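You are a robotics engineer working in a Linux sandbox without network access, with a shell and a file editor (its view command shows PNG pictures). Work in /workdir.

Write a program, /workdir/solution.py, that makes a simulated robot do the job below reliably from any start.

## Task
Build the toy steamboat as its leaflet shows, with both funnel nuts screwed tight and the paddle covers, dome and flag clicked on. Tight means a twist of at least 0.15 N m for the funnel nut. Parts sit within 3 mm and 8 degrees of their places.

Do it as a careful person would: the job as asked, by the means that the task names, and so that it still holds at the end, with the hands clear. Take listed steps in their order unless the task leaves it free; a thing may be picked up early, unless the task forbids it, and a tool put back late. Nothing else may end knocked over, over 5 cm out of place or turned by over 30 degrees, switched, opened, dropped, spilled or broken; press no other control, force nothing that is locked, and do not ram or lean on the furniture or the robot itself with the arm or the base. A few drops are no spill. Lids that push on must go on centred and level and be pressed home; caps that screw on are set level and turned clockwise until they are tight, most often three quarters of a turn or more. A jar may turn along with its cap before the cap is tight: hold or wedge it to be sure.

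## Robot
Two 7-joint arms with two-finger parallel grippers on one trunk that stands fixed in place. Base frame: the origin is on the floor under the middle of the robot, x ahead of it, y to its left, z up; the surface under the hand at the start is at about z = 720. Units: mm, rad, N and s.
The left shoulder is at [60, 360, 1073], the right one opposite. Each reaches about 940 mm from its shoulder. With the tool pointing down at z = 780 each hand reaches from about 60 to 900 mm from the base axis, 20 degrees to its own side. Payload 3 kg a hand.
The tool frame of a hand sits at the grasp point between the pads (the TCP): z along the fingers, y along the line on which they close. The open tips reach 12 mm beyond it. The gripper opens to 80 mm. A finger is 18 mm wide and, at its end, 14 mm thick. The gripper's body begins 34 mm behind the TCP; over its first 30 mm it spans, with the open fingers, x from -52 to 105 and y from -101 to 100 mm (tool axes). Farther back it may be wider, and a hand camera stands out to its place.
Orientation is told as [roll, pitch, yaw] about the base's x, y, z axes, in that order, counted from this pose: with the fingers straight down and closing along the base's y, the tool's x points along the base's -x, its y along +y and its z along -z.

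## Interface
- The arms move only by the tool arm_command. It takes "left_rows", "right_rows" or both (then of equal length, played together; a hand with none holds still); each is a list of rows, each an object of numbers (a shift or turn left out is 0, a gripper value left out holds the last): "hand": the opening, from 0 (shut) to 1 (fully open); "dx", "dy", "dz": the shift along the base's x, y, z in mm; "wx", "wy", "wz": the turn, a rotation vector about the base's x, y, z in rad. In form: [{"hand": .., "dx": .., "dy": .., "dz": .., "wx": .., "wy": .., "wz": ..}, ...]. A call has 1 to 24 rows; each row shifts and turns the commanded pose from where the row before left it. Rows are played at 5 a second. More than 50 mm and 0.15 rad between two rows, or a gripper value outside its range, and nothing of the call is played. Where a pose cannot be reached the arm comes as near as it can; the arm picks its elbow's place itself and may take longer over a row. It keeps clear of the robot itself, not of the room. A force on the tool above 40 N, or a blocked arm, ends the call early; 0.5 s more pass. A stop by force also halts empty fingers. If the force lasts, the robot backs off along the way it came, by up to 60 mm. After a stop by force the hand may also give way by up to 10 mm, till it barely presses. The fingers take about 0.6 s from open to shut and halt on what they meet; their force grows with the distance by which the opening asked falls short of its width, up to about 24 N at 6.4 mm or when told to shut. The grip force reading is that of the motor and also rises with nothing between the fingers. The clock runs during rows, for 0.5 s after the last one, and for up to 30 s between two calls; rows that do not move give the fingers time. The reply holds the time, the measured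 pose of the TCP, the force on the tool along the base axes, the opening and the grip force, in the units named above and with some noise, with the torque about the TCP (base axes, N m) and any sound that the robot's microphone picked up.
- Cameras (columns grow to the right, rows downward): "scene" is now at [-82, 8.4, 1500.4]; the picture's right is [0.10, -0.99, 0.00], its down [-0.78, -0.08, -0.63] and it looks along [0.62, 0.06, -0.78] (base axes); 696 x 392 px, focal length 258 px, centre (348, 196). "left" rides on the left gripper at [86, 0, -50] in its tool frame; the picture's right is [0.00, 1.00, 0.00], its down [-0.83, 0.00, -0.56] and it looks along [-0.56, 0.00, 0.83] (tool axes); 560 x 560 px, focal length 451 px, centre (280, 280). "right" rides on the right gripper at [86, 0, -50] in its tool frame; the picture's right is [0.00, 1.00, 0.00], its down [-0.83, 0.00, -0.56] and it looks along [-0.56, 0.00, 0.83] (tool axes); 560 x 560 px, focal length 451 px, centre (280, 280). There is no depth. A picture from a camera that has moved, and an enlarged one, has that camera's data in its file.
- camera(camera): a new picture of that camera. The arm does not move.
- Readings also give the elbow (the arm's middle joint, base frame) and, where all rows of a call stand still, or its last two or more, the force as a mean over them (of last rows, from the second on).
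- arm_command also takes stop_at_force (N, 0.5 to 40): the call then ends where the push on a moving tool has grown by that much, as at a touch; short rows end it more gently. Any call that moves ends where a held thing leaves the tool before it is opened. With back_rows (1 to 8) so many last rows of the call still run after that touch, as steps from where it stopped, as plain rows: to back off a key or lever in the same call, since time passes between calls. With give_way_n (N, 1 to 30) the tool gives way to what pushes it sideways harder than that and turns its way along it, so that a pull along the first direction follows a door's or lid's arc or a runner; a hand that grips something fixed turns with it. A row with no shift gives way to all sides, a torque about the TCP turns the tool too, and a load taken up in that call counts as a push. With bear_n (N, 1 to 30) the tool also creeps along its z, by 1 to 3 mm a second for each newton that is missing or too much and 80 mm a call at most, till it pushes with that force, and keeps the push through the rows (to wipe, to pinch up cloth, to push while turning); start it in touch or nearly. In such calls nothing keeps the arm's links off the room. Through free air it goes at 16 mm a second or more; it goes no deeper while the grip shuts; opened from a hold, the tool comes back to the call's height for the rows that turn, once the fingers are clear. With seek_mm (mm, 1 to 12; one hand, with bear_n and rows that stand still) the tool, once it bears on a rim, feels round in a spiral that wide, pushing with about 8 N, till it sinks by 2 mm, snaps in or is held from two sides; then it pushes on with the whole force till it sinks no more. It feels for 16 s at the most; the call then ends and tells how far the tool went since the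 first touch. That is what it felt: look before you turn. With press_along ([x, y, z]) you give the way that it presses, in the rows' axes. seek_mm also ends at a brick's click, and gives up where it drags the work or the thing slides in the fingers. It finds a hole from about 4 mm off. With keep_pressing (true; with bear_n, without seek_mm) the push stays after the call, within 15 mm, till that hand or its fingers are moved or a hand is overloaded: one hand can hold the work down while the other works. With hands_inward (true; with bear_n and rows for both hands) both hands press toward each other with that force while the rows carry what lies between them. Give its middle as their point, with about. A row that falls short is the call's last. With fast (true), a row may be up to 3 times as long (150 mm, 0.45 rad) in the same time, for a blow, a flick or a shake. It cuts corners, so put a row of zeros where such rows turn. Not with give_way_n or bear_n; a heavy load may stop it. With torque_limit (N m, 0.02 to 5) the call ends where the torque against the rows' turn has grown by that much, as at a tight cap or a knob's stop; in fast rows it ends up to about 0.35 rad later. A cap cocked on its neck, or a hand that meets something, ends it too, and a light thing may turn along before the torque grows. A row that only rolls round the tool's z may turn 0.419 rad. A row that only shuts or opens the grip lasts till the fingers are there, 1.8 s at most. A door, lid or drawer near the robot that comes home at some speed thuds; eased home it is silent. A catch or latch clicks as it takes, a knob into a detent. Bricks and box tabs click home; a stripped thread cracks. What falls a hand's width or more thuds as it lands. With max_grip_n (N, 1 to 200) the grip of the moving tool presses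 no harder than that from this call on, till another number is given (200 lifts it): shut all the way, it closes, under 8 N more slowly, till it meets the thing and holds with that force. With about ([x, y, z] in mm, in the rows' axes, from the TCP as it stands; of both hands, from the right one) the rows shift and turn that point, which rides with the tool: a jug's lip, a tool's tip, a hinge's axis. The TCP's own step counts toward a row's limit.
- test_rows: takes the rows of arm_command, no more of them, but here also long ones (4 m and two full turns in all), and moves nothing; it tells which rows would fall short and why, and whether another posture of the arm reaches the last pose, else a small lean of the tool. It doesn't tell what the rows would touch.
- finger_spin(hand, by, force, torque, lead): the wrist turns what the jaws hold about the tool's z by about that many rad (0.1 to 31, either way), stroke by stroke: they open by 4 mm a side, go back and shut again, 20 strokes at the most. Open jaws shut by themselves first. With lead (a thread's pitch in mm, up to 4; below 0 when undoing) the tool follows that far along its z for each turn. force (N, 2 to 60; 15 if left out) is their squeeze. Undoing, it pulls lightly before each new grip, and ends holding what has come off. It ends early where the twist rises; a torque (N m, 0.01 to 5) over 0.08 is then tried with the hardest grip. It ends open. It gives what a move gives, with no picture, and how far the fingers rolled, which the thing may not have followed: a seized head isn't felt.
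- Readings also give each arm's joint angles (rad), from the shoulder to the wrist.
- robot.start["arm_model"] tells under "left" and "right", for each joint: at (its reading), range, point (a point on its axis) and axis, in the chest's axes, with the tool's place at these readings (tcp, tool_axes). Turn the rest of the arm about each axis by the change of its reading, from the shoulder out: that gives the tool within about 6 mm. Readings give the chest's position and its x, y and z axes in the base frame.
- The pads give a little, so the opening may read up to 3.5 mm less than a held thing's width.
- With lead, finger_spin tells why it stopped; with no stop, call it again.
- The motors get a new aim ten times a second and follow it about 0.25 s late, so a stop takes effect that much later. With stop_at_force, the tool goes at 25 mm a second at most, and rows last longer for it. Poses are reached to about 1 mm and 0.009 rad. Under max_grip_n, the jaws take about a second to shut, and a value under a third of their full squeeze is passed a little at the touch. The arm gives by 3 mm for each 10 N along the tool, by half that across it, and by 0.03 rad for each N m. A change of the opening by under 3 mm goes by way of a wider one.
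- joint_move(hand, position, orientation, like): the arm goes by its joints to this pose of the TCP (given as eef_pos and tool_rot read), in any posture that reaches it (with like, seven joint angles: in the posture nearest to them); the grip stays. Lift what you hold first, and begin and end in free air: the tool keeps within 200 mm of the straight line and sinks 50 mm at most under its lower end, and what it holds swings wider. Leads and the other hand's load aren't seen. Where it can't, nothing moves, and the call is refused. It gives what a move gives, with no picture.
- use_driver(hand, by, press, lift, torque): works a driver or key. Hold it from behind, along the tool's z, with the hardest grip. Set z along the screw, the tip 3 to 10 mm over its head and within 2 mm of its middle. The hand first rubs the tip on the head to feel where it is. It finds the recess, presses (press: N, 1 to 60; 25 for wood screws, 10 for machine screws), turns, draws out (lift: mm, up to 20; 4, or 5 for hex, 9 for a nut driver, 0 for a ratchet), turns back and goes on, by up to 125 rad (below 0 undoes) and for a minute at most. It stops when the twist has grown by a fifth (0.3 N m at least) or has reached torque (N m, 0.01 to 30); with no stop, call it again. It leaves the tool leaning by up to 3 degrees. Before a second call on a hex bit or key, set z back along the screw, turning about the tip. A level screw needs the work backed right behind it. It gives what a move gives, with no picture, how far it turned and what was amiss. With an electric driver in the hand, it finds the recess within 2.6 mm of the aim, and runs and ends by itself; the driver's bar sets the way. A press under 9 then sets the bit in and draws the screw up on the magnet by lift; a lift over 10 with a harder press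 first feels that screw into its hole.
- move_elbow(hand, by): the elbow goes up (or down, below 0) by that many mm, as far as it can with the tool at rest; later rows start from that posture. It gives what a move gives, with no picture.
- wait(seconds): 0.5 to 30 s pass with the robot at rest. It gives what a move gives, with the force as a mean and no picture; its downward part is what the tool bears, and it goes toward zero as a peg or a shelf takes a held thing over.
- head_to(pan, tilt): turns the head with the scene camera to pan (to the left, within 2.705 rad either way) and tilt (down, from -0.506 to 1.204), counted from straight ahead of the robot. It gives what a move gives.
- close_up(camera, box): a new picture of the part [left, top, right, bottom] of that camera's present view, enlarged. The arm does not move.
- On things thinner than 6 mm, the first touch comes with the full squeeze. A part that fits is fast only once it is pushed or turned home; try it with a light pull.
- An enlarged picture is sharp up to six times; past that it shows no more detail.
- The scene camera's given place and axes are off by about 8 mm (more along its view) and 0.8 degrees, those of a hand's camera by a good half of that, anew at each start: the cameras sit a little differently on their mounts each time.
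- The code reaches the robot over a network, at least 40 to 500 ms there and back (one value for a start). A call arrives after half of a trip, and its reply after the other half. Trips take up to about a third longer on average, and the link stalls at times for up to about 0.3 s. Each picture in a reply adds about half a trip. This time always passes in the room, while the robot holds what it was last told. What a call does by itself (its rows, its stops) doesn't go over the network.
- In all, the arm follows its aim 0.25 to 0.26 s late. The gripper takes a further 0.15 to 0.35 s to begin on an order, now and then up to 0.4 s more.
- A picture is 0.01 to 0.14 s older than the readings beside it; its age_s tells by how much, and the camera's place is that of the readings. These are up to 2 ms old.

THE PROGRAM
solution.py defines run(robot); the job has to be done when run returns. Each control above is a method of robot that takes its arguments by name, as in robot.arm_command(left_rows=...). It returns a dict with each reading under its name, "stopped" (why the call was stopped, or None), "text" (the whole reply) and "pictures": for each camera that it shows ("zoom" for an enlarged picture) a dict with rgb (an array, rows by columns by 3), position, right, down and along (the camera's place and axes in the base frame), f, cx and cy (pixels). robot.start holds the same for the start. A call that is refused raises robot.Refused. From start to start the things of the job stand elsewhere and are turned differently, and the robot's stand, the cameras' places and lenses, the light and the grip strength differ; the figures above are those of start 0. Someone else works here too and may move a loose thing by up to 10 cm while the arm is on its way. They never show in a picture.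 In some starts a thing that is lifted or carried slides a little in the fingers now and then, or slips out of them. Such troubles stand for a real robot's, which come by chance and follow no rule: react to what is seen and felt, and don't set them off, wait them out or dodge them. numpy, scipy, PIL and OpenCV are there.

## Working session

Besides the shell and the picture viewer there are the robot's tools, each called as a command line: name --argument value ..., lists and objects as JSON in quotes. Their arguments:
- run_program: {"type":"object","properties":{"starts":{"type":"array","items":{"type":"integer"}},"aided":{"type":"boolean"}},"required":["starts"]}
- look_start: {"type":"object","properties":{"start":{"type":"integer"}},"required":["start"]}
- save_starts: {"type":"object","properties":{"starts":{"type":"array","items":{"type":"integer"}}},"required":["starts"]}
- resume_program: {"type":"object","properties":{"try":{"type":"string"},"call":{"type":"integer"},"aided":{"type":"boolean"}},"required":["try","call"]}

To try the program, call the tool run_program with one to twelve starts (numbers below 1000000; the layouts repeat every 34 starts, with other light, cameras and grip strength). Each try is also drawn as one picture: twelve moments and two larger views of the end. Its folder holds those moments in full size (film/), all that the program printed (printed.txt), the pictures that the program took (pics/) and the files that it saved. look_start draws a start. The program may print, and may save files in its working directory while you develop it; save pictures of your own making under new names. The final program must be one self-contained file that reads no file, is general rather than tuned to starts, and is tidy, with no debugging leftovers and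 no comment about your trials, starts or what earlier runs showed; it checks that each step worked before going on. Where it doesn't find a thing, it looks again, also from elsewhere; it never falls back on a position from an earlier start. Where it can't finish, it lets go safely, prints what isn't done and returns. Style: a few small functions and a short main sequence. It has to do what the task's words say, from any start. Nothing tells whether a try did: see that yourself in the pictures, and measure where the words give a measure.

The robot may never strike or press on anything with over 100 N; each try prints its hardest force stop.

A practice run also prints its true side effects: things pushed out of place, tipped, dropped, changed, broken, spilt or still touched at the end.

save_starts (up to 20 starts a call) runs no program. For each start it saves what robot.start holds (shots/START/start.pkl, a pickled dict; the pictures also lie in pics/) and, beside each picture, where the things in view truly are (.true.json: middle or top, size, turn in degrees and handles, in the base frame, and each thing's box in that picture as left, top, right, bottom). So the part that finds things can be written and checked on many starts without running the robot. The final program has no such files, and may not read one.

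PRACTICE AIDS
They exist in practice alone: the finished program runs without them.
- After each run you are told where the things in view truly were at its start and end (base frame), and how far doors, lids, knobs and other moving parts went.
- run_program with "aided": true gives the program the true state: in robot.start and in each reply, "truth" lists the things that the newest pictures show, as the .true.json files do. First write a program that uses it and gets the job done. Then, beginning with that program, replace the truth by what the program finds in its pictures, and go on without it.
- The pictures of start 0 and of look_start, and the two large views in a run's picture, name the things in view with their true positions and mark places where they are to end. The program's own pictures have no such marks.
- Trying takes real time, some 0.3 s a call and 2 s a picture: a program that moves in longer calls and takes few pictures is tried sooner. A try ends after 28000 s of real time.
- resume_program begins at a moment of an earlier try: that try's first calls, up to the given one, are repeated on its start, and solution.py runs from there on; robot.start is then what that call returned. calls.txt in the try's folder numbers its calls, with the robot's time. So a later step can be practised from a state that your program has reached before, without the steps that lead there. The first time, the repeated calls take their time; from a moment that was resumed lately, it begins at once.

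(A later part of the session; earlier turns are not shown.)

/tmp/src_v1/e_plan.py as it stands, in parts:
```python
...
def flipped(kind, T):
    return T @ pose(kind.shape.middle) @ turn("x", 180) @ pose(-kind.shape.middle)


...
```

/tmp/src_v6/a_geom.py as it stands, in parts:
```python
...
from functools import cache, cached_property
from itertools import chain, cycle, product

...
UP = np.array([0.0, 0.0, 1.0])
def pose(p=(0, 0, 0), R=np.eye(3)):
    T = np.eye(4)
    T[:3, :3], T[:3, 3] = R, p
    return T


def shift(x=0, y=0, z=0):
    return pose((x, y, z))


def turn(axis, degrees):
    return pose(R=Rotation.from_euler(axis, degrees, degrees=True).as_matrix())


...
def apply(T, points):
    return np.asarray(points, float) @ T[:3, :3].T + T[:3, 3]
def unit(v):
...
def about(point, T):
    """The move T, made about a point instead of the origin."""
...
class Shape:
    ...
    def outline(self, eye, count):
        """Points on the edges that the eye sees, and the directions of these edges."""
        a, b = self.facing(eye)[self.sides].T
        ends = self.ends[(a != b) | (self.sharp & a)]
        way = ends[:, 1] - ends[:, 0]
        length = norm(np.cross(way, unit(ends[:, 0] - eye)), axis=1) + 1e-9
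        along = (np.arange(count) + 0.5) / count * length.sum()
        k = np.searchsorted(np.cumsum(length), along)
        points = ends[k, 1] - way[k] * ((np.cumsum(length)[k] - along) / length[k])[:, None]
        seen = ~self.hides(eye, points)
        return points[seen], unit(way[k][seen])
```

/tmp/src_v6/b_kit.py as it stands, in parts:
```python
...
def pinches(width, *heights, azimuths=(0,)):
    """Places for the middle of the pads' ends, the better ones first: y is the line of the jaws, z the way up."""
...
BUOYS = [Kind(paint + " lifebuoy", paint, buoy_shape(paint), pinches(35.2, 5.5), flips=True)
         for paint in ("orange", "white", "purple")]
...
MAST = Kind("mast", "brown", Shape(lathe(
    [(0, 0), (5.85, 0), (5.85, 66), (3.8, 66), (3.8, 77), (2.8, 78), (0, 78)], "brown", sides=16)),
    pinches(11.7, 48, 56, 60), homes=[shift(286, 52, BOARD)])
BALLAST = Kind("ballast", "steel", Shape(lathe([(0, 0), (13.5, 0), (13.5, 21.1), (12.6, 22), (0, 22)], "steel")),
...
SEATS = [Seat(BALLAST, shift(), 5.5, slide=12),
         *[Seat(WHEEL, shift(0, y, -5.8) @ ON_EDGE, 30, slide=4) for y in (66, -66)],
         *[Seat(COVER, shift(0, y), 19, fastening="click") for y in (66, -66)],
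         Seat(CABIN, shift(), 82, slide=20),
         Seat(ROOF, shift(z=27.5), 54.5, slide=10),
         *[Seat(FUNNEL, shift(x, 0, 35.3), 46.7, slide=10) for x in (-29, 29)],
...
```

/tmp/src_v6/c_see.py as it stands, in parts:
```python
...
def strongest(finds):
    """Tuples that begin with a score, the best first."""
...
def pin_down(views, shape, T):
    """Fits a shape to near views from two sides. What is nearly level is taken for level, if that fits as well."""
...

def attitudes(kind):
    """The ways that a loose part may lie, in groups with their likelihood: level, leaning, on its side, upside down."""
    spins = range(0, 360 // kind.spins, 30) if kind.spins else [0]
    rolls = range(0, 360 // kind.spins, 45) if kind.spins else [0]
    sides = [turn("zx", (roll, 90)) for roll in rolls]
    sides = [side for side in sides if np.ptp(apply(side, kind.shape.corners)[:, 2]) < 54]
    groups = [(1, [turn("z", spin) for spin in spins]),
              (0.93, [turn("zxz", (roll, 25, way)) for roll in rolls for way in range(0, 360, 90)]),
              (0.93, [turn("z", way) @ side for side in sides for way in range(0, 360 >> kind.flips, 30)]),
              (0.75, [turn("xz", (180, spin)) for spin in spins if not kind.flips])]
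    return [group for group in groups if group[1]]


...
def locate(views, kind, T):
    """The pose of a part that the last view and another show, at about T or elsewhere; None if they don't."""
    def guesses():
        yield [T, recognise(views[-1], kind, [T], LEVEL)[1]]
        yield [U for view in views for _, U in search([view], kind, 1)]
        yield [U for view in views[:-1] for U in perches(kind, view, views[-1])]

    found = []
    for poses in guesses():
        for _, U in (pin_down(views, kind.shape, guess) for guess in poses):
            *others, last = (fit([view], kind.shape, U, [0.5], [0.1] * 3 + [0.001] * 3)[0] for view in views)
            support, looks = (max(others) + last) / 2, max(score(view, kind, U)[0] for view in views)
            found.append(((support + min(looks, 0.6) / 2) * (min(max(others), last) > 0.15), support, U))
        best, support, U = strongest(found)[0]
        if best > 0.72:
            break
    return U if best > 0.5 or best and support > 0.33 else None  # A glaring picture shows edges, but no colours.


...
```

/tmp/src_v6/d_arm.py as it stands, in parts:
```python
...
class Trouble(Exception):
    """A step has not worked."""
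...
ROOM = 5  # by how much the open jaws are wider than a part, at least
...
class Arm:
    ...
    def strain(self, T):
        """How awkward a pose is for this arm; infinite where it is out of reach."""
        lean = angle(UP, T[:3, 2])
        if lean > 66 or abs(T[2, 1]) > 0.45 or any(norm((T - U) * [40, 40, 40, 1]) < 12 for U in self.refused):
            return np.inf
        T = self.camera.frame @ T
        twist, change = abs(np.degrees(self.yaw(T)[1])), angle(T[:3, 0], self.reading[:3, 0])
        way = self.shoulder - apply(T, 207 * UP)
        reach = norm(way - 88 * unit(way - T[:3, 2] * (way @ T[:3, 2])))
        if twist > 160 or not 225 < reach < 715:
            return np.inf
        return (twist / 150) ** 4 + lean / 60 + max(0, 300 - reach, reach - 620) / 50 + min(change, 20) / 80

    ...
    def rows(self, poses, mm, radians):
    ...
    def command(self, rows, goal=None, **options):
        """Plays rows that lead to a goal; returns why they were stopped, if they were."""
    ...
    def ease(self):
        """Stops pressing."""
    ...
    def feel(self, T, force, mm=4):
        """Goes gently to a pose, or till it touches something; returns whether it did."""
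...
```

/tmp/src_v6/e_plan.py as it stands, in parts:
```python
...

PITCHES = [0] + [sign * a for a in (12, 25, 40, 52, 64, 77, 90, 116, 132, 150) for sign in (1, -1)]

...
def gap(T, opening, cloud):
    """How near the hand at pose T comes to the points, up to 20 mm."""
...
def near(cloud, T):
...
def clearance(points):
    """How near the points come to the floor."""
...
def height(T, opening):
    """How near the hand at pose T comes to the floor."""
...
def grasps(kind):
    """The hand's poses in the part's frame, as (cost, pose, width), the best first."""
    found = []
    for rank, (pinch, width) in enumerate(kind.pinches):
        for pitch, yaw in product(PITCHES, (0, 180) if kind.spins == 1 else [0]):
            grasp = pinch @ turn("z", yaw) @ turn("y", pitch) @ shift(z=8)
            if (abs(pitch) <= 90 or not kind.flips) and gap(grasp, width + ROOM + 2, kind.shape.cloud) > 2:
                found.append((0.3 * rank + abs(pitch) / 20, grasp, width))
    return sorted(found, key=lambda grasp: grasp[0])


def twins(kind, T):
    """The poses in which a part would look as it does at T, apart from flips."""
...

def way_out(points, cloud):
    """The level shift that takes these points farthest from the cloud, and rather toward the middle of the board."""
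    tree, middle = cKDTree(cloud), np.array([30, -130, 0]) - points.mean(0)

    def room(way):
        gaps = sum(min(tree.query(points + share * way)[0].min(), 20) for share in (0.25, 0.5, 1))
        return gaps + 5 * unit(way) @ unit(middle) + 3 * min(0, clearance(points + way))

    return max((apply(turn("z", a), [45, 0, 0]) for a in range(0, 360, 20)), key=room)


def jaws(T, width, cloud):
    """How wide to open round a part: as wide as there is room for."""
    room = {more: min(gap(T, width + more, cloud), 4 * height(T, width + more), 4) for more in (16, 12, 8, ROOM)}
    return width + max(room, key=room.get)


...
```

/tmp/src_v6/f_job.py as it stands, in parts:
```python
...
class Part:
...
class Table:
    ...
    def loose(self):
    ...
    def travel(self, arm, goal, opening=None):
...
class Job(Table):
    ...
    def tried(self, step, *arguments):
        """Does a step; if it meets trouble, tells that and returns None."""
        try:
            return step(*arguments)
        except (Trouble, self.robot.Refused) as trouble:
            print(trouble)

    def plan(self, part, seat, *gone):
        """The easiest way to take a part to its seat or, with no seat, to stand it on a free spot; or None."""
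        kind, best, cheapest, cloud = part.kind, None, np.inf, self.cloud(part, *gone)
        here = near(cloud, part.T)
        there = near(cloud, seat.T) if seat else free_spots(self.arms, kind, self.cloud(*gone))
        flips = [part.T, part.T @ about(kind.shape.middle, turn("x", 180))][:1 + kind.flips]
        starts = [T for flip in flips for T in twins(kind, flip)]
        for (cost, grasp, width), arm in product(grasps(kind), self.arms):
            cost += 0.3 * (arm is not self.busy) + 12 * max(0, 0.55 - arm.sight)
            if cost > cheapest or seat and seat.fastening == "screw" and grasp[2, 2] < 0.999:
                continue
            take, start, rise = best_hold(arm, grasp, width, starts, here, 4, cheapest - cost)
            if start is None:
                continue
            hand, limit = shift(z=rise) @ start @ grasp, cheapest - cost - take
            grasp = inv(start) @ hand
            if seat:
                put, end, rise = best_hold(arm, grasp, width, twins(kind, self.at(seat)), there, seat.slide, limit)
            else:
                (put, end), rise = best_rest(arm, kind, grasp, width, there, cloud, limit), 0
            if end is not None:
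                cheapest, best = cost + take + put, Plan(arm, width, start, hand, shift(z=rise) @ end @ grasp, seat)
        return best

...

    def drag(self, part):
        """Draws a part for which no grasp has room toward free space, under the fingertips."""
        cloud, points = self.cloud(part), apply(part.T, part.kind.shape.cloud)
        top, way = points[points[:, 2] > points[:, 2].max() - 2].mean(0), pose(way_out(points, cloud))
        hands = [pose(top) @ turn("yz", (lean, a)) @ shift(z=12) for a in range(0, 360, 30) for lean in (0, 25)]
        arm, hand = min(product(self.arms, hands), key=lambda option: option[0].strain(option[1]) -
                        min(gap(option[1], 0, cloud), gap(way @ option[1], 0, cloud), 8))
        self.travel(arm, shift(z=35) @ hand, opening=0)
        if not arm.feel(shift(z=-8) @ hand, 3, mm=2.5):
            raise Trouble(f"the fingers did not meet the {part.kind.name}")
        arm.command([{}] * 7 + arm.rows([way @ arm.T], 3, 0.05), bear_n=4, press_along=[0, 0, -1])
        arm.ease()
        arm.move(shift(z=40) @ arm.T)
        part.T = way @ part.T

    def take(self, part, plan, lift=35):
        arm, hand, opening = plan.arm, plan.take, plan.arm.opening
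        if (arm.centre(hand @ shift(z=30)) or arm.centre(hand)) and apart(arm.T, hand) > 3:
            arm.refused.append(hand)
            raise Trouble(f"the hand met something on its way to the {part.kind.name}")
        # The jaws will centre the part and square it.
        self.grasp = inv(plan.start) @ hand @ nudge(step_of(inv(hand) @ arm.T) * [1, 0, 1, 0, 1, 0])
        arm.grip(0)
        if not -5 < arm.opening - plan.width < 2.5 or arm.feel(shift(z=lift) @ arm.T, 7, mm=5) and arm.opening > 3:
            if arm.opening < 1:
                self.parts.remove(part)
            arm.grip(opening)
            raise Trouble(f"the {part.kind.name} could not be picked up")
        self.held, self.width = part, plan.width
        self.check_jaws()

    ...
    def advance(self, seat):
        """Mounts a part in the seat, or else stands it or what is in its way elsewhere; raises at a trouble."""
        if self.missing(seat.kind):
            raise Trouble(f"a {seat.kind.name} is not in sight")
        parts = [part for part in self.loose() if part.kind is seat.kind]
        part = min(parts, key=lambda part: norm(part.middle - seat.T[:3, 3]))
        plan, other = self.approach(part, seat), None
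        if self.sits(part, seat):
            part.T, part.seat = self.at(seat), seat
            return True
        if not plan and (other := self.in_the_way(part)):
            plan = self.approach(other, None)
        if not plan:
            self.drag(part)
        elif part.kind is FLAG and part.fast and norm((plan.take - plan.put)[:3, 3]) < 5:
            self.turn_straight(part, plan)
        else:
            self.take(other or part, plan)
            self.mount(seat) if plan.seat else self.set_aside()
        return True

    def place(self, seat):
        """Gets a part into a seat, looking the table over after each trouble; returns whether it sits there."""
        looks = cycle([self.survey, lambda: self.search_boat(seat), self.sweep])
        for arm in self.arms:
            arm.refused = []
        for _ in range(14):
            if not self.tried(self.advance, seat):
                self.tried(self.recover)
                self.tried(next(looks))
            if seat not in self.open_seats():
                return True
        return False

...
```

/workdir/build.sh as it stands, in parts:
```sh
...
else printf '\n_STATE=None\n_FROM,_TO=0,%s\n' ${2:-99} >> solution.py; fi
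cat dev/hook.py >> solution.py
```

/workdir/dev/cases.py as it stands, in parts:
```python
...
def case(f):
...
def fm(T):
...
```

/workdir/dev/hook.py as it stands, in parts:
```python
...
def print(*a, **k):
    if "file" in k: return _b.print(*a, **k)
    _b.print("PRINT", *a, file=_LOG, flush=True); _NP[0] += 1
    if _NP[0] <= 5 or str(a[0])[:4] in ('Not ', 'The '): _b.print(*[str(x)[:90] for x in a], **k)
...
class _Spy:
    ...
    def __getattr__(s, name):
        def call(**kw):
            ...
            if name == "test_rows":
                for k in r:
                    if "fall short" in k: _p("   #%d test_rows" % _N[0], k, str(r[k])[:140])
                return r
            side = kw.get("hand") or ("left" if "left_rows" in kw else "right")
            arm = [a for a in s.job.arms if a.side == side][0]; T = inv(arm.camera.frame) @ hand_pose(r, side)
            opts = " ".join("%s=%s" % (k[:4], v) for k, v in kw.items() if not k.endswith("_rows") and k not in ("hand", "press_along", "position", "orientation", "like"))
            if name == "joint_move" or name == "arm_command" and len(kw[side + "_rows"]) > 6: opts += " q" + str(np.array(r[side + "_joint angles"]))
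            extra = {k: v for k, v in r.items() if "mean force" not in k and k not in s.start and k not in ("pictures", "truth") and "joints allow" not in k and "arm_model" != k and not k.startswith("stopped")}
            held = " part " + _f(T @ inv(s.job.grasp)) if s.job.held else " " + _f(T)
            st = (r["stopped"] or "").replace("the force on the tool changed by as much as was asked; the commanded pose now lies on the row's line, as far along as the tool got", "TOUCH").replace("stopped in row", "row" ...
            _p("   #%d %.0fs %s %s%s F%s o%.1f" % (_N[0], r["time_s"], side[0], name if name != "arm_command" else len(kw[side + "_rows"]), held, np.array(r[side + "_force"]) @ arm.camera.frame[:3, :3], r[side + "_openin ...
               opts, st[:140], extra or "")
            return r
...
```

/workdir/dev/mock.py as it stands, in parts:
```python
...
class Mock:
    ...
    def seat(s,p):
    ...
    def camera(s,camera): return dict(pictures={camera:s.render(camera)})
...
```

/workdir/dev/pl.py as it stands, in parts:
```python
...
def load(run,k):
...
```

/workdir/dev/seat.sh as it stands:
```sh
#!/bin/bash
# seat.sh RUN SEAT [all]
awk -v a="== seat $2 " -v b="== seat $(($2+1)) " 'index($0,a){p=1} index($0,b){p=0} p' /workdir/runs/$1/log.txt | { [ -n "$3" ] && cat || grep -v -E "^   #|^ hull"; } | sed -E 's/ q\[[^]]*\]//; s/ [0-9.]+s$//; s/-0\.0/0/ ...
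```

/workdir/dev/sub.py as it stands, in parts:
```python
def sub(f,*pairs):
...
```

```bash
cd /workdir; cat dev/pl.py; cat dev/mc.py
```

```text
exec(open('/workdir/dev/cases.py').read())
class R0:
    start=pickle.load(open('/workdir/shots/0/start.pkl','rb'))
    class Refused(Exception): pass
def load(run,k):
    st=pickle.load(open('/workdir/runs/%s/state%02d.pkl'%(run,k),'rb')); job=Job(R0)
    for a,(c,q) in zip(job.arms,st['arms']):
        a.camera.frame,a.camera.mount,a.camera.lens,a.camera.tint,a.camera.offset=c; a.sight=q; a.reading=a.camera.frame@a.home
    job.leaflet=st['leaflet']; job.parts=[Part(KINDS[n],T,None if s is None or s is False else SEATS[s]) for n,T,s in st['parts']]
    return job
def lay(k,xy,R):
    c=apply(R,k.shape.corners); m=apply(R,k.shape.middle)
    return shift(xy[0]-m[0],xy[1]-m[1],floor_under(np.array([[*xy,0]]))[0]-c[:,2].min())@R
def chain_plan(job,part,seat,verbose=True):
    out=[]; t=time.process_time()
    for n in range(4):
        p=job.plan(part,seat) or job.plan(part,None)
        if not p: out.append('NONE'); break
        out.append('%s %s %.0f>%.0f'%('seat' if p.seat else 'aside',p.arm.side[0],angle(UP,p.take[:3,2]),angle(UP,p.put[:3,2])))
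        if p.seat: break
        end=p.put@inv(inv(p.start)@p.take); tilt=angle(UP,end[:3,2]); out[-1]+=' t%.0f'%tilt
        # let it settle on the nearest stable side
        lean=lean_of(end); spare=(norm(lean)+np.pi/4)%(np.pi/2)-np.pi/4
        R=nudge(np.r_[0,0,0,-spare*unit(lean)])@pose(R=end[:3,:3]); part.T=lay(part.kind,apply(end,part.kind.shape.middle)[:2],R)
    return ' | '.join(out)+'  %.1fs'%(time.process_time()-t)
exec(open('/workdir/dev/pl.py').read())
rng=np.random.default_rng(int(sys.argv[1])); tend=time.time()+float(sys.argv[2]); only=[int(a) for a in sys.argv[3:]]
TIP={FLAG:28,FUNNEL:34,BALLAST:50,HOUSE:40,DUCK:28,NUT:62,MAST:8,DOME:65,COVER:55,CABIN:60,ROOF:80}
def att(k):
    o=[('up',np.eye(4))] if k not in (MAST,) else []
    if k is WHEEL: o=[('edge',ON_EDGE),('flat',turn('x',15))]
    if k in (BALLAST,FUNNEL,HOUSE,NUT,MAST,COVER): o+=[('side',ON_EDGE)]*2
    if k is FLAG: o+=[('side',turn('zx',(r,90))) for r in (12,168)]
    if k is DUCK: o+=[('side',turn('zx',(r,88))) for r in (0,180,30,150,270)]
    if k in (DOME,COVER,CABIN): o+=[('over',turn('x',180))]
    return o[rng.integers(len(o))]
def settle(k,end):
    tilt=angle(UP,end[:3,2]); lean=unit(lean_of(end))
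    goal=90 if k is WHEEL and abs(tilt-90)<20 else 15 if k is WHEEL else 0 if tilt<TIP.get(k,70) else 180 if tilt>180-TIP.get(k,70) and (k.flips or k in (DOME,COVER,CABIN)) or k is DOME else 90
    R=nudge(np.r_[0,0,0,np.radians(goal-tilt)*lean])@pose(R=end[:3,:3])
    if k is FLAG and goal==90: R=turn('z',np.degrees(np.arctan2(R[1,2],R[0,2]))+90)@turn('zx',(rng.choice([12,168]),90))
    return lay(k,apply(end,k.shape.middle)[:2],R)
while time.time()<tend:
    n=rng.choice(only or [0,1,3,4,5,6,7,9,11,12,13,14,15,16]); run=rng.choice(['019_start0','019_start6','019_start14','019_start18']); job=load(run,n); seat=SEATS[n]; k=seat.kind
    H=[(678,145),(528,-5),(678,-5),(528,145),(578,45),(628,95)][rng.integers(6)]
    for a in job.arms: a.camera.frame=shift(*H,764.4)@turn('z',-90); a.reading=a.camera.frame@a.home; a.sight=.6
    part=min((p for p in job.loose() if p.kind is k),key=lambda p:norm(p.middle-seat.T[:3,3])); name,A=att(k); tree=cKDTree(job.cloud(part)); p0=part.middle[:2]
    for _ in range(200):
        xy=p0+(seat.T[:2,3]-p0)*rng.uniform(0,.6)+rng.normal(0,30,2); T=lay(k,xy,turn('z',rng.uniform(0,360))@A); P=apply(T,k.shape.cloud)
        if tree.query(P)[0].min()>3 and np.ptp(floor_under(P))==0 and floor_under(P)[0]<=BOARD and xy[1]>-270: break
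    else: continue
    part.T=T; out=[]; t=time.process_time(); ok=False
    for step in range(12):
        p=job.plan(part,seat) or job.plan(part,None); q=part
        if not p and (o:=job.in_the_way(part)): p,q=job.plan(o,None),o
        if not p:
            part.T=pose(way_out(apply(part.T,k.shape.cloud),job.cloud(part)))@part.T; out.append('drag'); continue
        if p.seat: out.append('seat %s %.0f>%.0f'%(p.arm.side[0],angle(UP,p.take[:3,2]),angle(UP,p.put[:3,2]))); ok=True; break
        end=p.put@inv(inv(p.start)@p.take); out.append('%s %s %.0f>%.0f t%.0f'%('aside' if q is part else 'away',p.arm.side[0],angle(UP,p.take[:3,2]),angle(UP,p.put[:3,2]),angle(UP,end[:3,2]))); q.T=settle(q.kind,end)
    print('OK  ' if ok else 'FAIL',len(out),n,k.name,name,run[9:],H,xy.round().astype(int),' | '.join(out),'%.0fs'%(time.process_time()-t),flush=True)
```

```bash
cd /workdir; export OMP_NUM_THREADS=1; cat > /tmp/p1.py <<'E'
exec(open('/workdir/dev/pl.py').read())
job=load('025_start31',17); part=[p for p in job.loose() if p.kind is BUOYS[1]][0]; arm=job.arms[0]
part.T=shift(295.5,191.5,-44); print('leaflet',fm(job.leaflet),apply(job.leaflet,np.array([[212,0,0],[-212,0,0.]])))
cloud=near(job.cloud(part),part.T)
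def reach(T):
    T = arm.camera.frame @ T; way = arm.shoulder - apply(T, 207 * UP); return norm(way - 88 * unit(way - T[:3, 2] * (way @ T[:3, 2])))
for c,g,w in grasps(part.kind):
    R=[]
    for T in twins(part.kind,part.T):
        H=shift(z=4)@T@g; R.append((reach(H),gap(H,w+5,cloud),height(H,w+5),arm.strain(H)))
    R=np.array(R); ok=R[R[:,1]>.7]
    print('pitch %.0f'%np.degrees(np.arctan2(g[0,2],g[2,2])),'best',R[R[:,0].argmin()],'free',ok[ok[:,0].argmin()] if len(ok) else None)
E
python /tmp/p1.py; W=140 dev/seat.sh 025_start31 11 | head -4;  python mont.py m.png 1 1.2 runs/025_start31/pics/006_zoom.png
```

```text
leaflet [44.1 169.9 -44.0 | 0.0 -0.0 6.1] [[ 254.93  192.32  -43.94]
 [-166.7   147.49  -43.99]]
pitch 0 best [799.02   0.     5.5     inf] free [799.02   2.02   5.5     inf]
pitch 12 best [761.29   3.     3.72    inf] free [761.29   3.     3.72    inf]
pitch -12 best [761.29   3.     3.72    inf] free [761.29   3.     3.72    inf]
pitch 25 best [730.46   3.71   2.07    inf] free [730.46   3.71   2.07    inf]
pitch -25 best [730.46   3.71   2.07    inf] free [730.46   3.71   2.07    inf]
pitch 40 best [711.59   4.04   0.65   3.52] free [711.59   4.04   0.65   3.52]
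pitch -40 best [711.59   4.04 -24.61   2.75] free [711.59   4.04 -24.61   2.75]
pitch 52 best [709.72  10.6   -0.73   4.18] free [709.72  10.6   -0.73   4.18]
pitch -52 best [709.72  10.6  -39.72   2.91] free [709.72  10.6  -39.72   2.91]
pitch 64 best [709.69   0.   -16.02   3.34] free [714.14   6.16 -16.02    inf]
pitch -64 best [709.69   0.   -61.68   3.18] free [714.14   6.16 -61.68   3.2 ]
pitch 77 best [709.73   0.   -31.31    inf] free [739.91  15.52 -31.31    inf]
pitch -77 best [709.73   0.   -81.94    inf] free [739.91  15.52 -81.94    inf]
pitch 90 best [709.62   0.   -49.5     inf] free [752.02  15.52 -44.5     inf]
pitch -90 best [709.62   0.   -97.5     inf] free [752.02  15.52 -97.5     inf]
== seat 11 wheelhouse after call 379 cpu 29
 plan wheelhouse seat  left take [-226 176 -6 | 24 -6 75] put [88 -1 37 | 12 21 150] w38
 refit wheelhouse  [-224 180 -44 | 0 0 -0] moved 0 sup 0.58 sc 0.79 0.34 img 35
 plan wheelhouse seat  left take [-225 177 -6 | 24 -6 75] put [88 -1 37 | 12 21 150] w38
```

View /workdir/m.png

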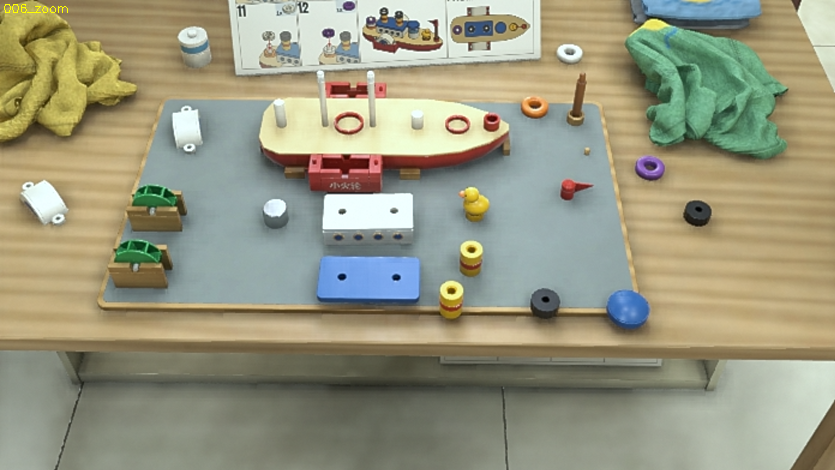

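```bash
cd /workdir; W=125 dev/seat.sh 025_start72 3 all | awk '/img 14/{p=1} p' | head -22; echo; W=125 dev/seat.sh 025_start70 13 all | awk '/img 82/{p=1} /img 86/{p=0} p' | grep -v hull | tail -22;  W=110 dev/seat.sh 025_start87 13 | tail -12; python mont.py m.png 3 1 runs/025_start72/o01[456].jpg runs/025_start70/o08[2345].jpg runs/025_start81/o06[12].jpg
```

```text
 refit paddle cover  [-109 105 -15 | 150 15 -17] moved 72 sup 0.52 sc 0.88 0.00 img 14
 plan paddle cover seat  NONE
 plan paddle cover aside  left take [-113 102 -15 | -12 -29 36] put [257 -73 11 | 55 -32 -120] w31
   #197 258s r 9 [149 -131 222 | 0 0 135] F[-0 -0 -0] o74   
   #198 261s r joint_move [644 -249 315 | 0 0 110] F[ 0  0 -0] o74   
   #201 266s l 17 [-107 100 48 | -0 0 60] F[ 0 -1 -0] o36   
   #204 268s l 10 [-137 113 27 | -12 -29 36] F[-0  0  0] o36   
 refit paddle cover  [-111 106 -14 | 146 18 -16] moved 1 sup 0.42 sc 0.48 0.49 img 15
 plan paddle cover seat  NONE
 plan paddle cover aside  NONE
 plan paddle cover aside ['funnel', 'wheelhouse', 'cabin'] NONE
   #207 273s l 8 [-128 83 45 | 0 0 30] F[-0  0  0] o0   
   #208 278s l 18 [-128 83 3 | 0 0 30] F[ 0 -0  0] o0 stop=3 row 18 (left hand): TOUCH 
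   #209 283s l 23 [-150 45 -5 | 0 0 30] F[-0.   0 -0] o0 bear=4  
   #210 284s l 2 [-149 46 33 | 0 0 30] F[-0  0 -0] o0   
 plan paddle cover seat  NONE
 plan paddle cover aside  NONE
   #213 287s l 11 [-131 58 49 | 0 0 -30] F[-0.   0  0. ] o79   
   #216 290s l 11 [-131 61 49 | -0 0 30] F[-0  0  0] o79   
 refit paddle cover  [-108 106 -16 | 153 28 -7] moved 48 sup 0.50 sc 0.81 0.88 img 16
 plan paddle cover seat  NONE
 plan paddle cover aside  left take [-112 104 -16 | -7 -30 34] put [257 -73 11 | 55 -32 -120] w31

   #983 1875s r 1 [203 57 -18 | 7 25 164] F[-0.   0  0] o27 stop=5  {'stops so far': '1, the hardest at 40 N'}
   #984 1876s r 1 [204 57 -18 | 7 25 163] F[ 0  0.  -0] o27 stop=5  {'stops so far': '1, the hardest at 40 N'}
   #985 1878s r 3 [204 57 -18 | 7 25 164] F[-0  0 -0] o10   {'stops so far': '1, the hardest at 40 N'}
   #986 1880s r 8 [204 57 16 | 7 25 164] F[-0 -0 -0] o10 stop=7  {'stops so far': '1, the hardest at 40 N'}
   #988 1886s r 23 part [173 -3 29 | 0 -0 -105] F[-0  0  0] o10   {'stops so far': '1, the hardest at 40 N'}
 in hand mast slip [-5 -0 3 | 0 0 -0] sup 0.49 sc 0.18 img 83
   #991 1892s r 24 part [143 26 69 | 60 63 129] F[-1 -0 -0] o10   {'stops so far': '1, the hardest at 40 N'}
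   #992 1897s r 22 part [171 -2 27 | 0 0 30] F[-0 -0 -0] o10   {'stops so far': '1, the hardest at 40 N'}
 in hand mast slip [-1 -0 -3 | -0 10 -1] sup 0.53 sc 0.04 img 84
   #995 1901s r 8 part [172 -1 28 | -0 -0 45] F[-0  1 -0] o10   {'stops so far': '1, the hardest at 40 N'}
 in hand mast slip [-0 0 0 | 0 0 -0] sup 0.49 sc 0.08 img 85
   #997 1903s r 4 part [172 -1 15 | 0 0 45] F[-0  0 -0] o10 stop=5  {'stops so far': '1, the hardest at 40 N'}
   #998 1904s r 1 part [172 -1 16 | 0 0 45] F[ 0  0 -1] o10 stop=5  {'stops so far': '1, the hardest at 40 N'}
   #999 1905s r 1 part [172 -1 16 | 0 0 45] F[ 0  1 -0] o10 stop=5  {'stops so far': '1, the hardest at 40 N'}
   #1000 1906s r 1 part [172 -1 16 | 0 0 45] F[-0 -0  0] o10 stop=5  {'stops so far': '1, the hardest at 40 N'}
   #1001 1907s r 8 part [173 -1 12 | 0 0 45] F[-0  0  0] o10 stop=5 row 3 (right hand): TOUCH {'stops so far': '1, the hardes
   #1002 1908s r 7 part [173 -1 12 | 0 0 45] F[-0 -0.   0] o10 stop=5 row 3 (right hand): TOUCH {'stops so far': '1, the hard
   #1003 1916s r 3 part [176 4 -1 | 1 -1 45] F[0 0 1] o10 bear=8 seek=3 row 3 (right hand): it sank and bears again, or is he
   #1004 1918s r 3 [185 14 44 | -35 36 46] F[-0  0  0] o27   {'stops so far': '1, the hardest at 40 N'}
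   #1005 1920s r 7 [196 26 56 | -35 36 46] F[ 0 -0  0] o27 stop=6  {'stops so far': '1, the hardest at 40 N'}
   #1006 1921s r 2 [213 43 75 | -35 36 46] F[-0  1.   0] o27   {'stops so far': '1, the hardest at 40 N'}
   #1009 1925s r 14 [175 5 112 | -0 0 75] F[-0  0 -0] o27   {'stops so far': '1, the hardest at 40 N'}
 refit mast  [285 52 -35 | 0 0 6] moved 5 sup 0.57 sc 0.56 0.60 img 48
 plan mast seat  right take [285 52 21 | 0 0 135] put [174 0 55 | 0 0 150] w12
 refit mast  [284 52 -35 | 0 0 11] moved 1 sup 0.60 sc 0.58 0.58 img 49
 plan mast seat  right take [284 52 21 | 0 0 135] put [174 0 55 | 0 0 135] w12
PRINT the mast slipped out of the fingers
PRINT a mast is not in sight
 refit mast  [285 52 -34 | 0 0 -88] moved 127 sup 0.56 sc 0.50 0.54 0.24 img 50
 plan mast seat  right take [285 52 21 | 0 0 135] put [174 0 55 | 0 0 150] w12
 refit mast  [285 52 -35 | 0 0 -85] moved 1 sup 0.60 sc 0.65 0.63 img 51
 plan mast seat  right take [285 52 21 | 0 0 135] put [174 0 55 | 0 0 135] w12
 in hand mast slip [0 0 -0 | -0 -0 -0] sup 0.62 sc 0.69 img 52
 INSPECT mast OK off [-0  0  0. ] astray 0.18 sup 0.57 sc 0.60 0.51 img 53
```

View /workdir/m.png

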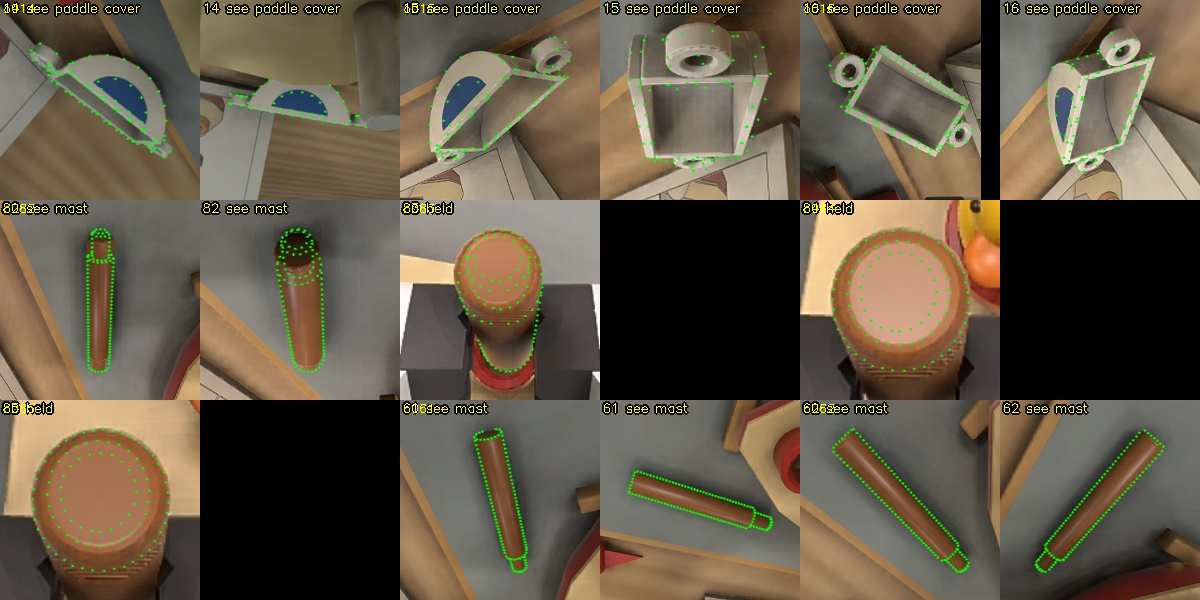

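```bash
cd /workdir; export OMP_NUM_THREADS=1; python - <<'E'
exec(open('dev/sub.py').read())
sub('a_geom.py',('''        way = ends[:, 1] - ends[:, 0]
        length = norm(np.cross''','''        if not len(ends):
            return np.zeros((2, 0, 3))
        way = ends[:, 1] - ends[:, 0]
        length = norm(np.cross'''),("from itertools import chain, cycle, product","from itertools import chain, cycle, islice, product"))
sub('b_kit.py',("pinches(11.7, 48, 56, 60)","pinches(11.7, 48, 56, 60, 38, 26, 12)"))
sub('c_see.py',('''        for _, U in (pin_down(views, kind.shape, guess) for guess in poses):
''','''        poses += [flipped(kind, U) for U in poses if kind is MAST]  # Its two ends look much alike.
        for _, U in (pin_down(views, kind.shape, guess) for guess in poses):
'''),('''def attitudes(kind):
''','''def flipped(kind, T):
    return T @ about(kind.shape.middle, turn("x", 180))


def attitudes(kind):
'''))
s=open('src/e_plan.py').read(); a=s.index('def way_out('); b=s.index('def jaws(')
sub('e_plan.py',(s[a:b],'''def ways_out(points, cloud):
    """The level shifts along which these points slide freely to the open table, the shortest and roomiest first."""
    tree, ways = cKDTree(cloud), []
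    tightest, lowest = min(tree.query(points)[0].min(), 3) - 0.7, min(clearance(points), 0) - 2
    for heading in range(0, 360, 20):
        for mm in range(10, 241, 10):
            way = apply(turn("z", heading), [mm, 0, 0])
            if (room := tree.query(points + way)[0].min()) < tightest or clearance(points + way) < lowest:
                break
            if mm in (30, 60, 100, 160, 240) and (abs(points.mean(0) + way - [20, -50, 0])[:2] < [420, 190]).all():
                ways.append((min(room, 40) - mm, way))
    return [way for _, way in strongest(ways)]


def strokes(points, way, cloud):
    """How the shut fingertips can move these points a stretch along a way, as (cost, hand's pose, shift, on top)."""
    heading, ahead = np.degrees(np.arctan2(way[1], way[0])), unit(way)
    top = points[points[:, 2] > points[:, 2].max() - 2].mean(0)
    for yaw, lean in product(range(0, 360, 90), (0, 25, -25, 42)):
        tool, step = turn("yz", (lean, heading + yaw)) @ shift(z=12), pose(ahead * min(norm(way) + 12, 60))
        behind = (pose(points.mean(0) - mm * ahead) @ tool for mm in range(12, 100, 3))
        behind = (shift(z=2 - min(height(T, 0), height(step @ T, 0))) @ T for T in behind)
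        hand = next((T for T in behind if min(gap(T, 0, points), gap(shift(z=15) @ T, 0, points)) > 3), None)
        options = [(4, pose(top - 5 * ahead) @ tool, pose(26 * ahead), True)]
        if hand is not None and gap(shift(z=3) @ pose(12 * ahead) @ hand, 0, points) == 0:
            options.append((0, hand, step, False))
        for cost, hand, step, on_top in options:
            room = min(gap(T @ hand, 0, cloud) for T in (shift(z=30), shift(), pose(step[:3, 3] / 2), step))
            if room > 1:
                yield cost + 4 / room, hand, step, on_top


'''),('''            grasp = pinch @ turn("z", yaw) @ turn("y", pitch) @ shift(z=8)
            if (abs(pitch) <= 90 or not kind.flips) and gap(grasp, width + ROOM + 2, kind.shape.cloud) > 2:
                found.append((0.3 * rank + abs(pitch) / 20, grasp, width))
''','''            grasp = pinch @ turn("z", yaw) @ turn("y", pitch) @ shift(z=8)
            if pinch[2, 3] < 7 and 20 < abs(pitch) < 55:  # Leaning fingers get that low only with their corners.
                grasp = grasp @ shift(-5.7 * np.sign(pitch), 0, 1.1)
            if (abs(pitch) <= 90 or not kind.flips) and gap(grasp, width + ROOM + 2, kind.shape.cloud) > 2:
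                found.append((0.3 * rank + abs(pitch) / 20, grasp, width))
'''),("(12, 25, 40, 52, 64,","(12, 25, 40, 46, 52, 64,"))
sub('d_arm.py',("reach < 715","reach < 716"))
s=open('src/f_job.py').read(); a=s.index('    def drag(self, part):'); b=s.index('    def take(self')
sub('f_job.py',(s[a:b],'''    def best_stroke(self, part):
        """The arm and the stroke that best move a part toward a place where a grasp has room."""
        cloud, points = self.cloud(part), apply(part.T, part.kind.shape.cloud)
        ways = (way for way in ways_out(points, cloud) if self.plan(Part(part.kind, pose(way) @ part.T), None, part))
        options = [(-cost - arm.strain(stroke[0]) - norm(way) / 25, arm, *stroke) for way in islice(ways, 8)
                   for cost, *stroke in strokes(points, way, near(cloud, part.T)) for arm in self.arms]
        if not options or np.isinf(strongest(options)[0][0]):
            raise Trouble(f"no hand gets at the {part.kind.name}")
        return strongest(options)[0][1:]

    def shove(self, part):
        """Slides a part for which no grasp has room, with the fingertips behind it or else on top of it."""
        arm, hand, step, on_top = self.best_stroke(part)
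        self.travel(arm, shift(z=45) @ hand, opening=0)
        if arm.feel(shift(z=-8 * on_top) @ hand, 3, mm=2.5) != on_top:
            arm.refused.append(hand)
            raise Trouble(f"the fingers did not get at the {part.kind.name}")
        start = shift(z=-3 * on_top) @ arm.T
        arm.command(arm.rows([start, step @ start], 3, 0.05), stop_at_force=20 if on_top else 8)
        arm.ease()
        arm.feel(shift(z=45) @ arm.T, 8)
        part.T = step @ part.T

'''),("            self.drag(part)","            self.shove(part)"),("for _ in range(14):","for _ in range(20):"),
('''[part.T, part.T @ about(kind.shape.middle, turn("x", 180))]''','[part.T, flipped(kind, part.T)]'),
('''        except (Trouble, self.robot.Refused) as trouble:
''','''        except Exception as trouble:
'''),('''"""Does a step; if it meets trouble, tells that and returns None."""''','''"""Does a step; if it fails or is refused, tells that and returns None."""'''))
s=open('dev/hook.py').read().replace("self.drag(part)","self.shove(part)").replace('''    _b.print("PRINT", *a''','''    if isinstance(a[0], Exception) and not isinstance(a[0], Trouble): _b.print("EXC", _tb.format_exc(), file=_LOG, flush=True)
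    _b.print("PRINT", *a''').replace('''and not k.startswith("stopped")''','''and not k.startswith("stop")''')
open('dev/hook.py','w').write(s)
E
cat > /tmp/p2.py <<'E'
exec(open('/workdir/dev/pl.py').read())
def T_of(run,n): return pickle.load(open('/workdir/runs/%s/case%03d.pkl'%(run,n),'rb'))['out']
for run,k,n in [('025_start31',17,54),('025_start72',3,15),('025_start70',13,90),('025_start76',13,57),('025_start76',13,65),('025_start81',13,61),('025_start81',13,62)]:
    job=load(run,k); seat=SEATS[k]; part=min((p for p in job.loose() if p.kind is seat.kind),key=lambda p:norm(p.middle-seat.T[:3,3])); part.T=T_of(run,n); print(run,seat.kind.name,part.middle)
    for i in range(7):
        t=time.process_time(); p=job.plan(part,seat) or job.plan(part,None)
        if p: print('   ','seat' if p.seat else 'aside',p.arm.side,fm(p.take),fm(p.put),'%.1f'%p.arm.strain(p.take)); break
        try: arm,hand,step,top=job.best_stroke(part)
        except Trouble as e: print('   ',e,'%.0fs'%(time.process_time()-t)); break
        print('    stroke',arm.side,fm(hand),step[:2,3],top,'%.0fs'%(time.process_time()-t)); part.T=pose(step[:3,3]*(.5 if top else .9))@part.T
c=case('/workdir/runs/025_start70/case082.pkl'); print(fm(c['out']),fm(locate(c['views'],MAST,c['T'])))
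E
python /tmp/p2.py
```

```text
025_start31 white lifebuoy [295.18 191.56 -39.02]
    aside right [295.2 190.1 -26.4 | 40.0 -0.0 -90.0] [158.5 -210.0 -17.0 | -0.0 -40.0 180.0] 3.3
025_start72 paddle cover [-110.43   99.84  -24.9 ]
    stroke left [-123.3 83.5 9.5 | -0.0 0.0 90.0] [-26.   0.] True 1s
    stroke left [-136.3 83.5 9.5 | -0.0 0.0 90.0] [-26.   0.] True 1s
    stroke left [-149.3 83.5 9.5 | -0.0 0.0 90.0] [-26.   0.] True 1s
    stroke left [-162.3 83.5 9.5 | -0.0 0.0 -0.0] [-26.   0.] True 1s
    stroke left [-175.3 83.5 9.5 | -0.0 0.0 -0.0] [-26.   0.] True 1s
    stroke left [-130.6 86.3 -21.0 | -0.0 0.0 70.0] [-56.38  20.52] False 1s
    stroke left [-163.5 121.2 -30.0 | -0.0 0.0 90.0] [-60.   0.] False 4s
025_start70 mast [173.57 116.55 -38.59]
    no hand gets at the mast 7s
025_start76 mast [344.52 -94.95 -38.23]
    stroke right [330.4 -70.1 -25.9 | -12.5 21.7 -150.0] [ 21.   -36.37] False 15s
    seat right [365.8 -120.0 -27.9 | 36.3 -11.4 -107.5] [183.0 -2.7 30.9 | 13.5 50.2 165.0] 1.3
025_start76 mast [ 331.21 -111.81  -39.28]
    stroke right [325.3 -55.4 -25.9 | -4.3 24.6 -170.0] [ 10.42 -59.09] False 5s
    stroke right [334.7 -108.6 -25.9 | -4.3 24.6 -170.0] [ 10.42 -59.09] False 6s
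    seat left [350.0 -230.7 -28.1 | 26.0 0.1 -89.8] [170.1 -10.8 51.5 | 61.8 -16.6 75.0] 0.7
025_start81 mast [196.95  48.34 -30.65]
    aside right [222.0 46.1 -19.9 | -1.2 -12.9 -5.2] [147.9 -231.0 -16.5 | 50.2 -29.0 -120.0] 1.6
025_start81 mast [186.79  53.89 -30.09]
    aside right [199.7 52.7 -18.1 | 0.0 0.0 -5.3] [18.9 -222.2 -3.8 | 32.0 -55.4 -150.0] 1.3
[154.7 71.5 -31.1 | 25.4 86.4 66.2] [227.3 50.1 -29.9 | -25.3 -86.4 79.0]
```

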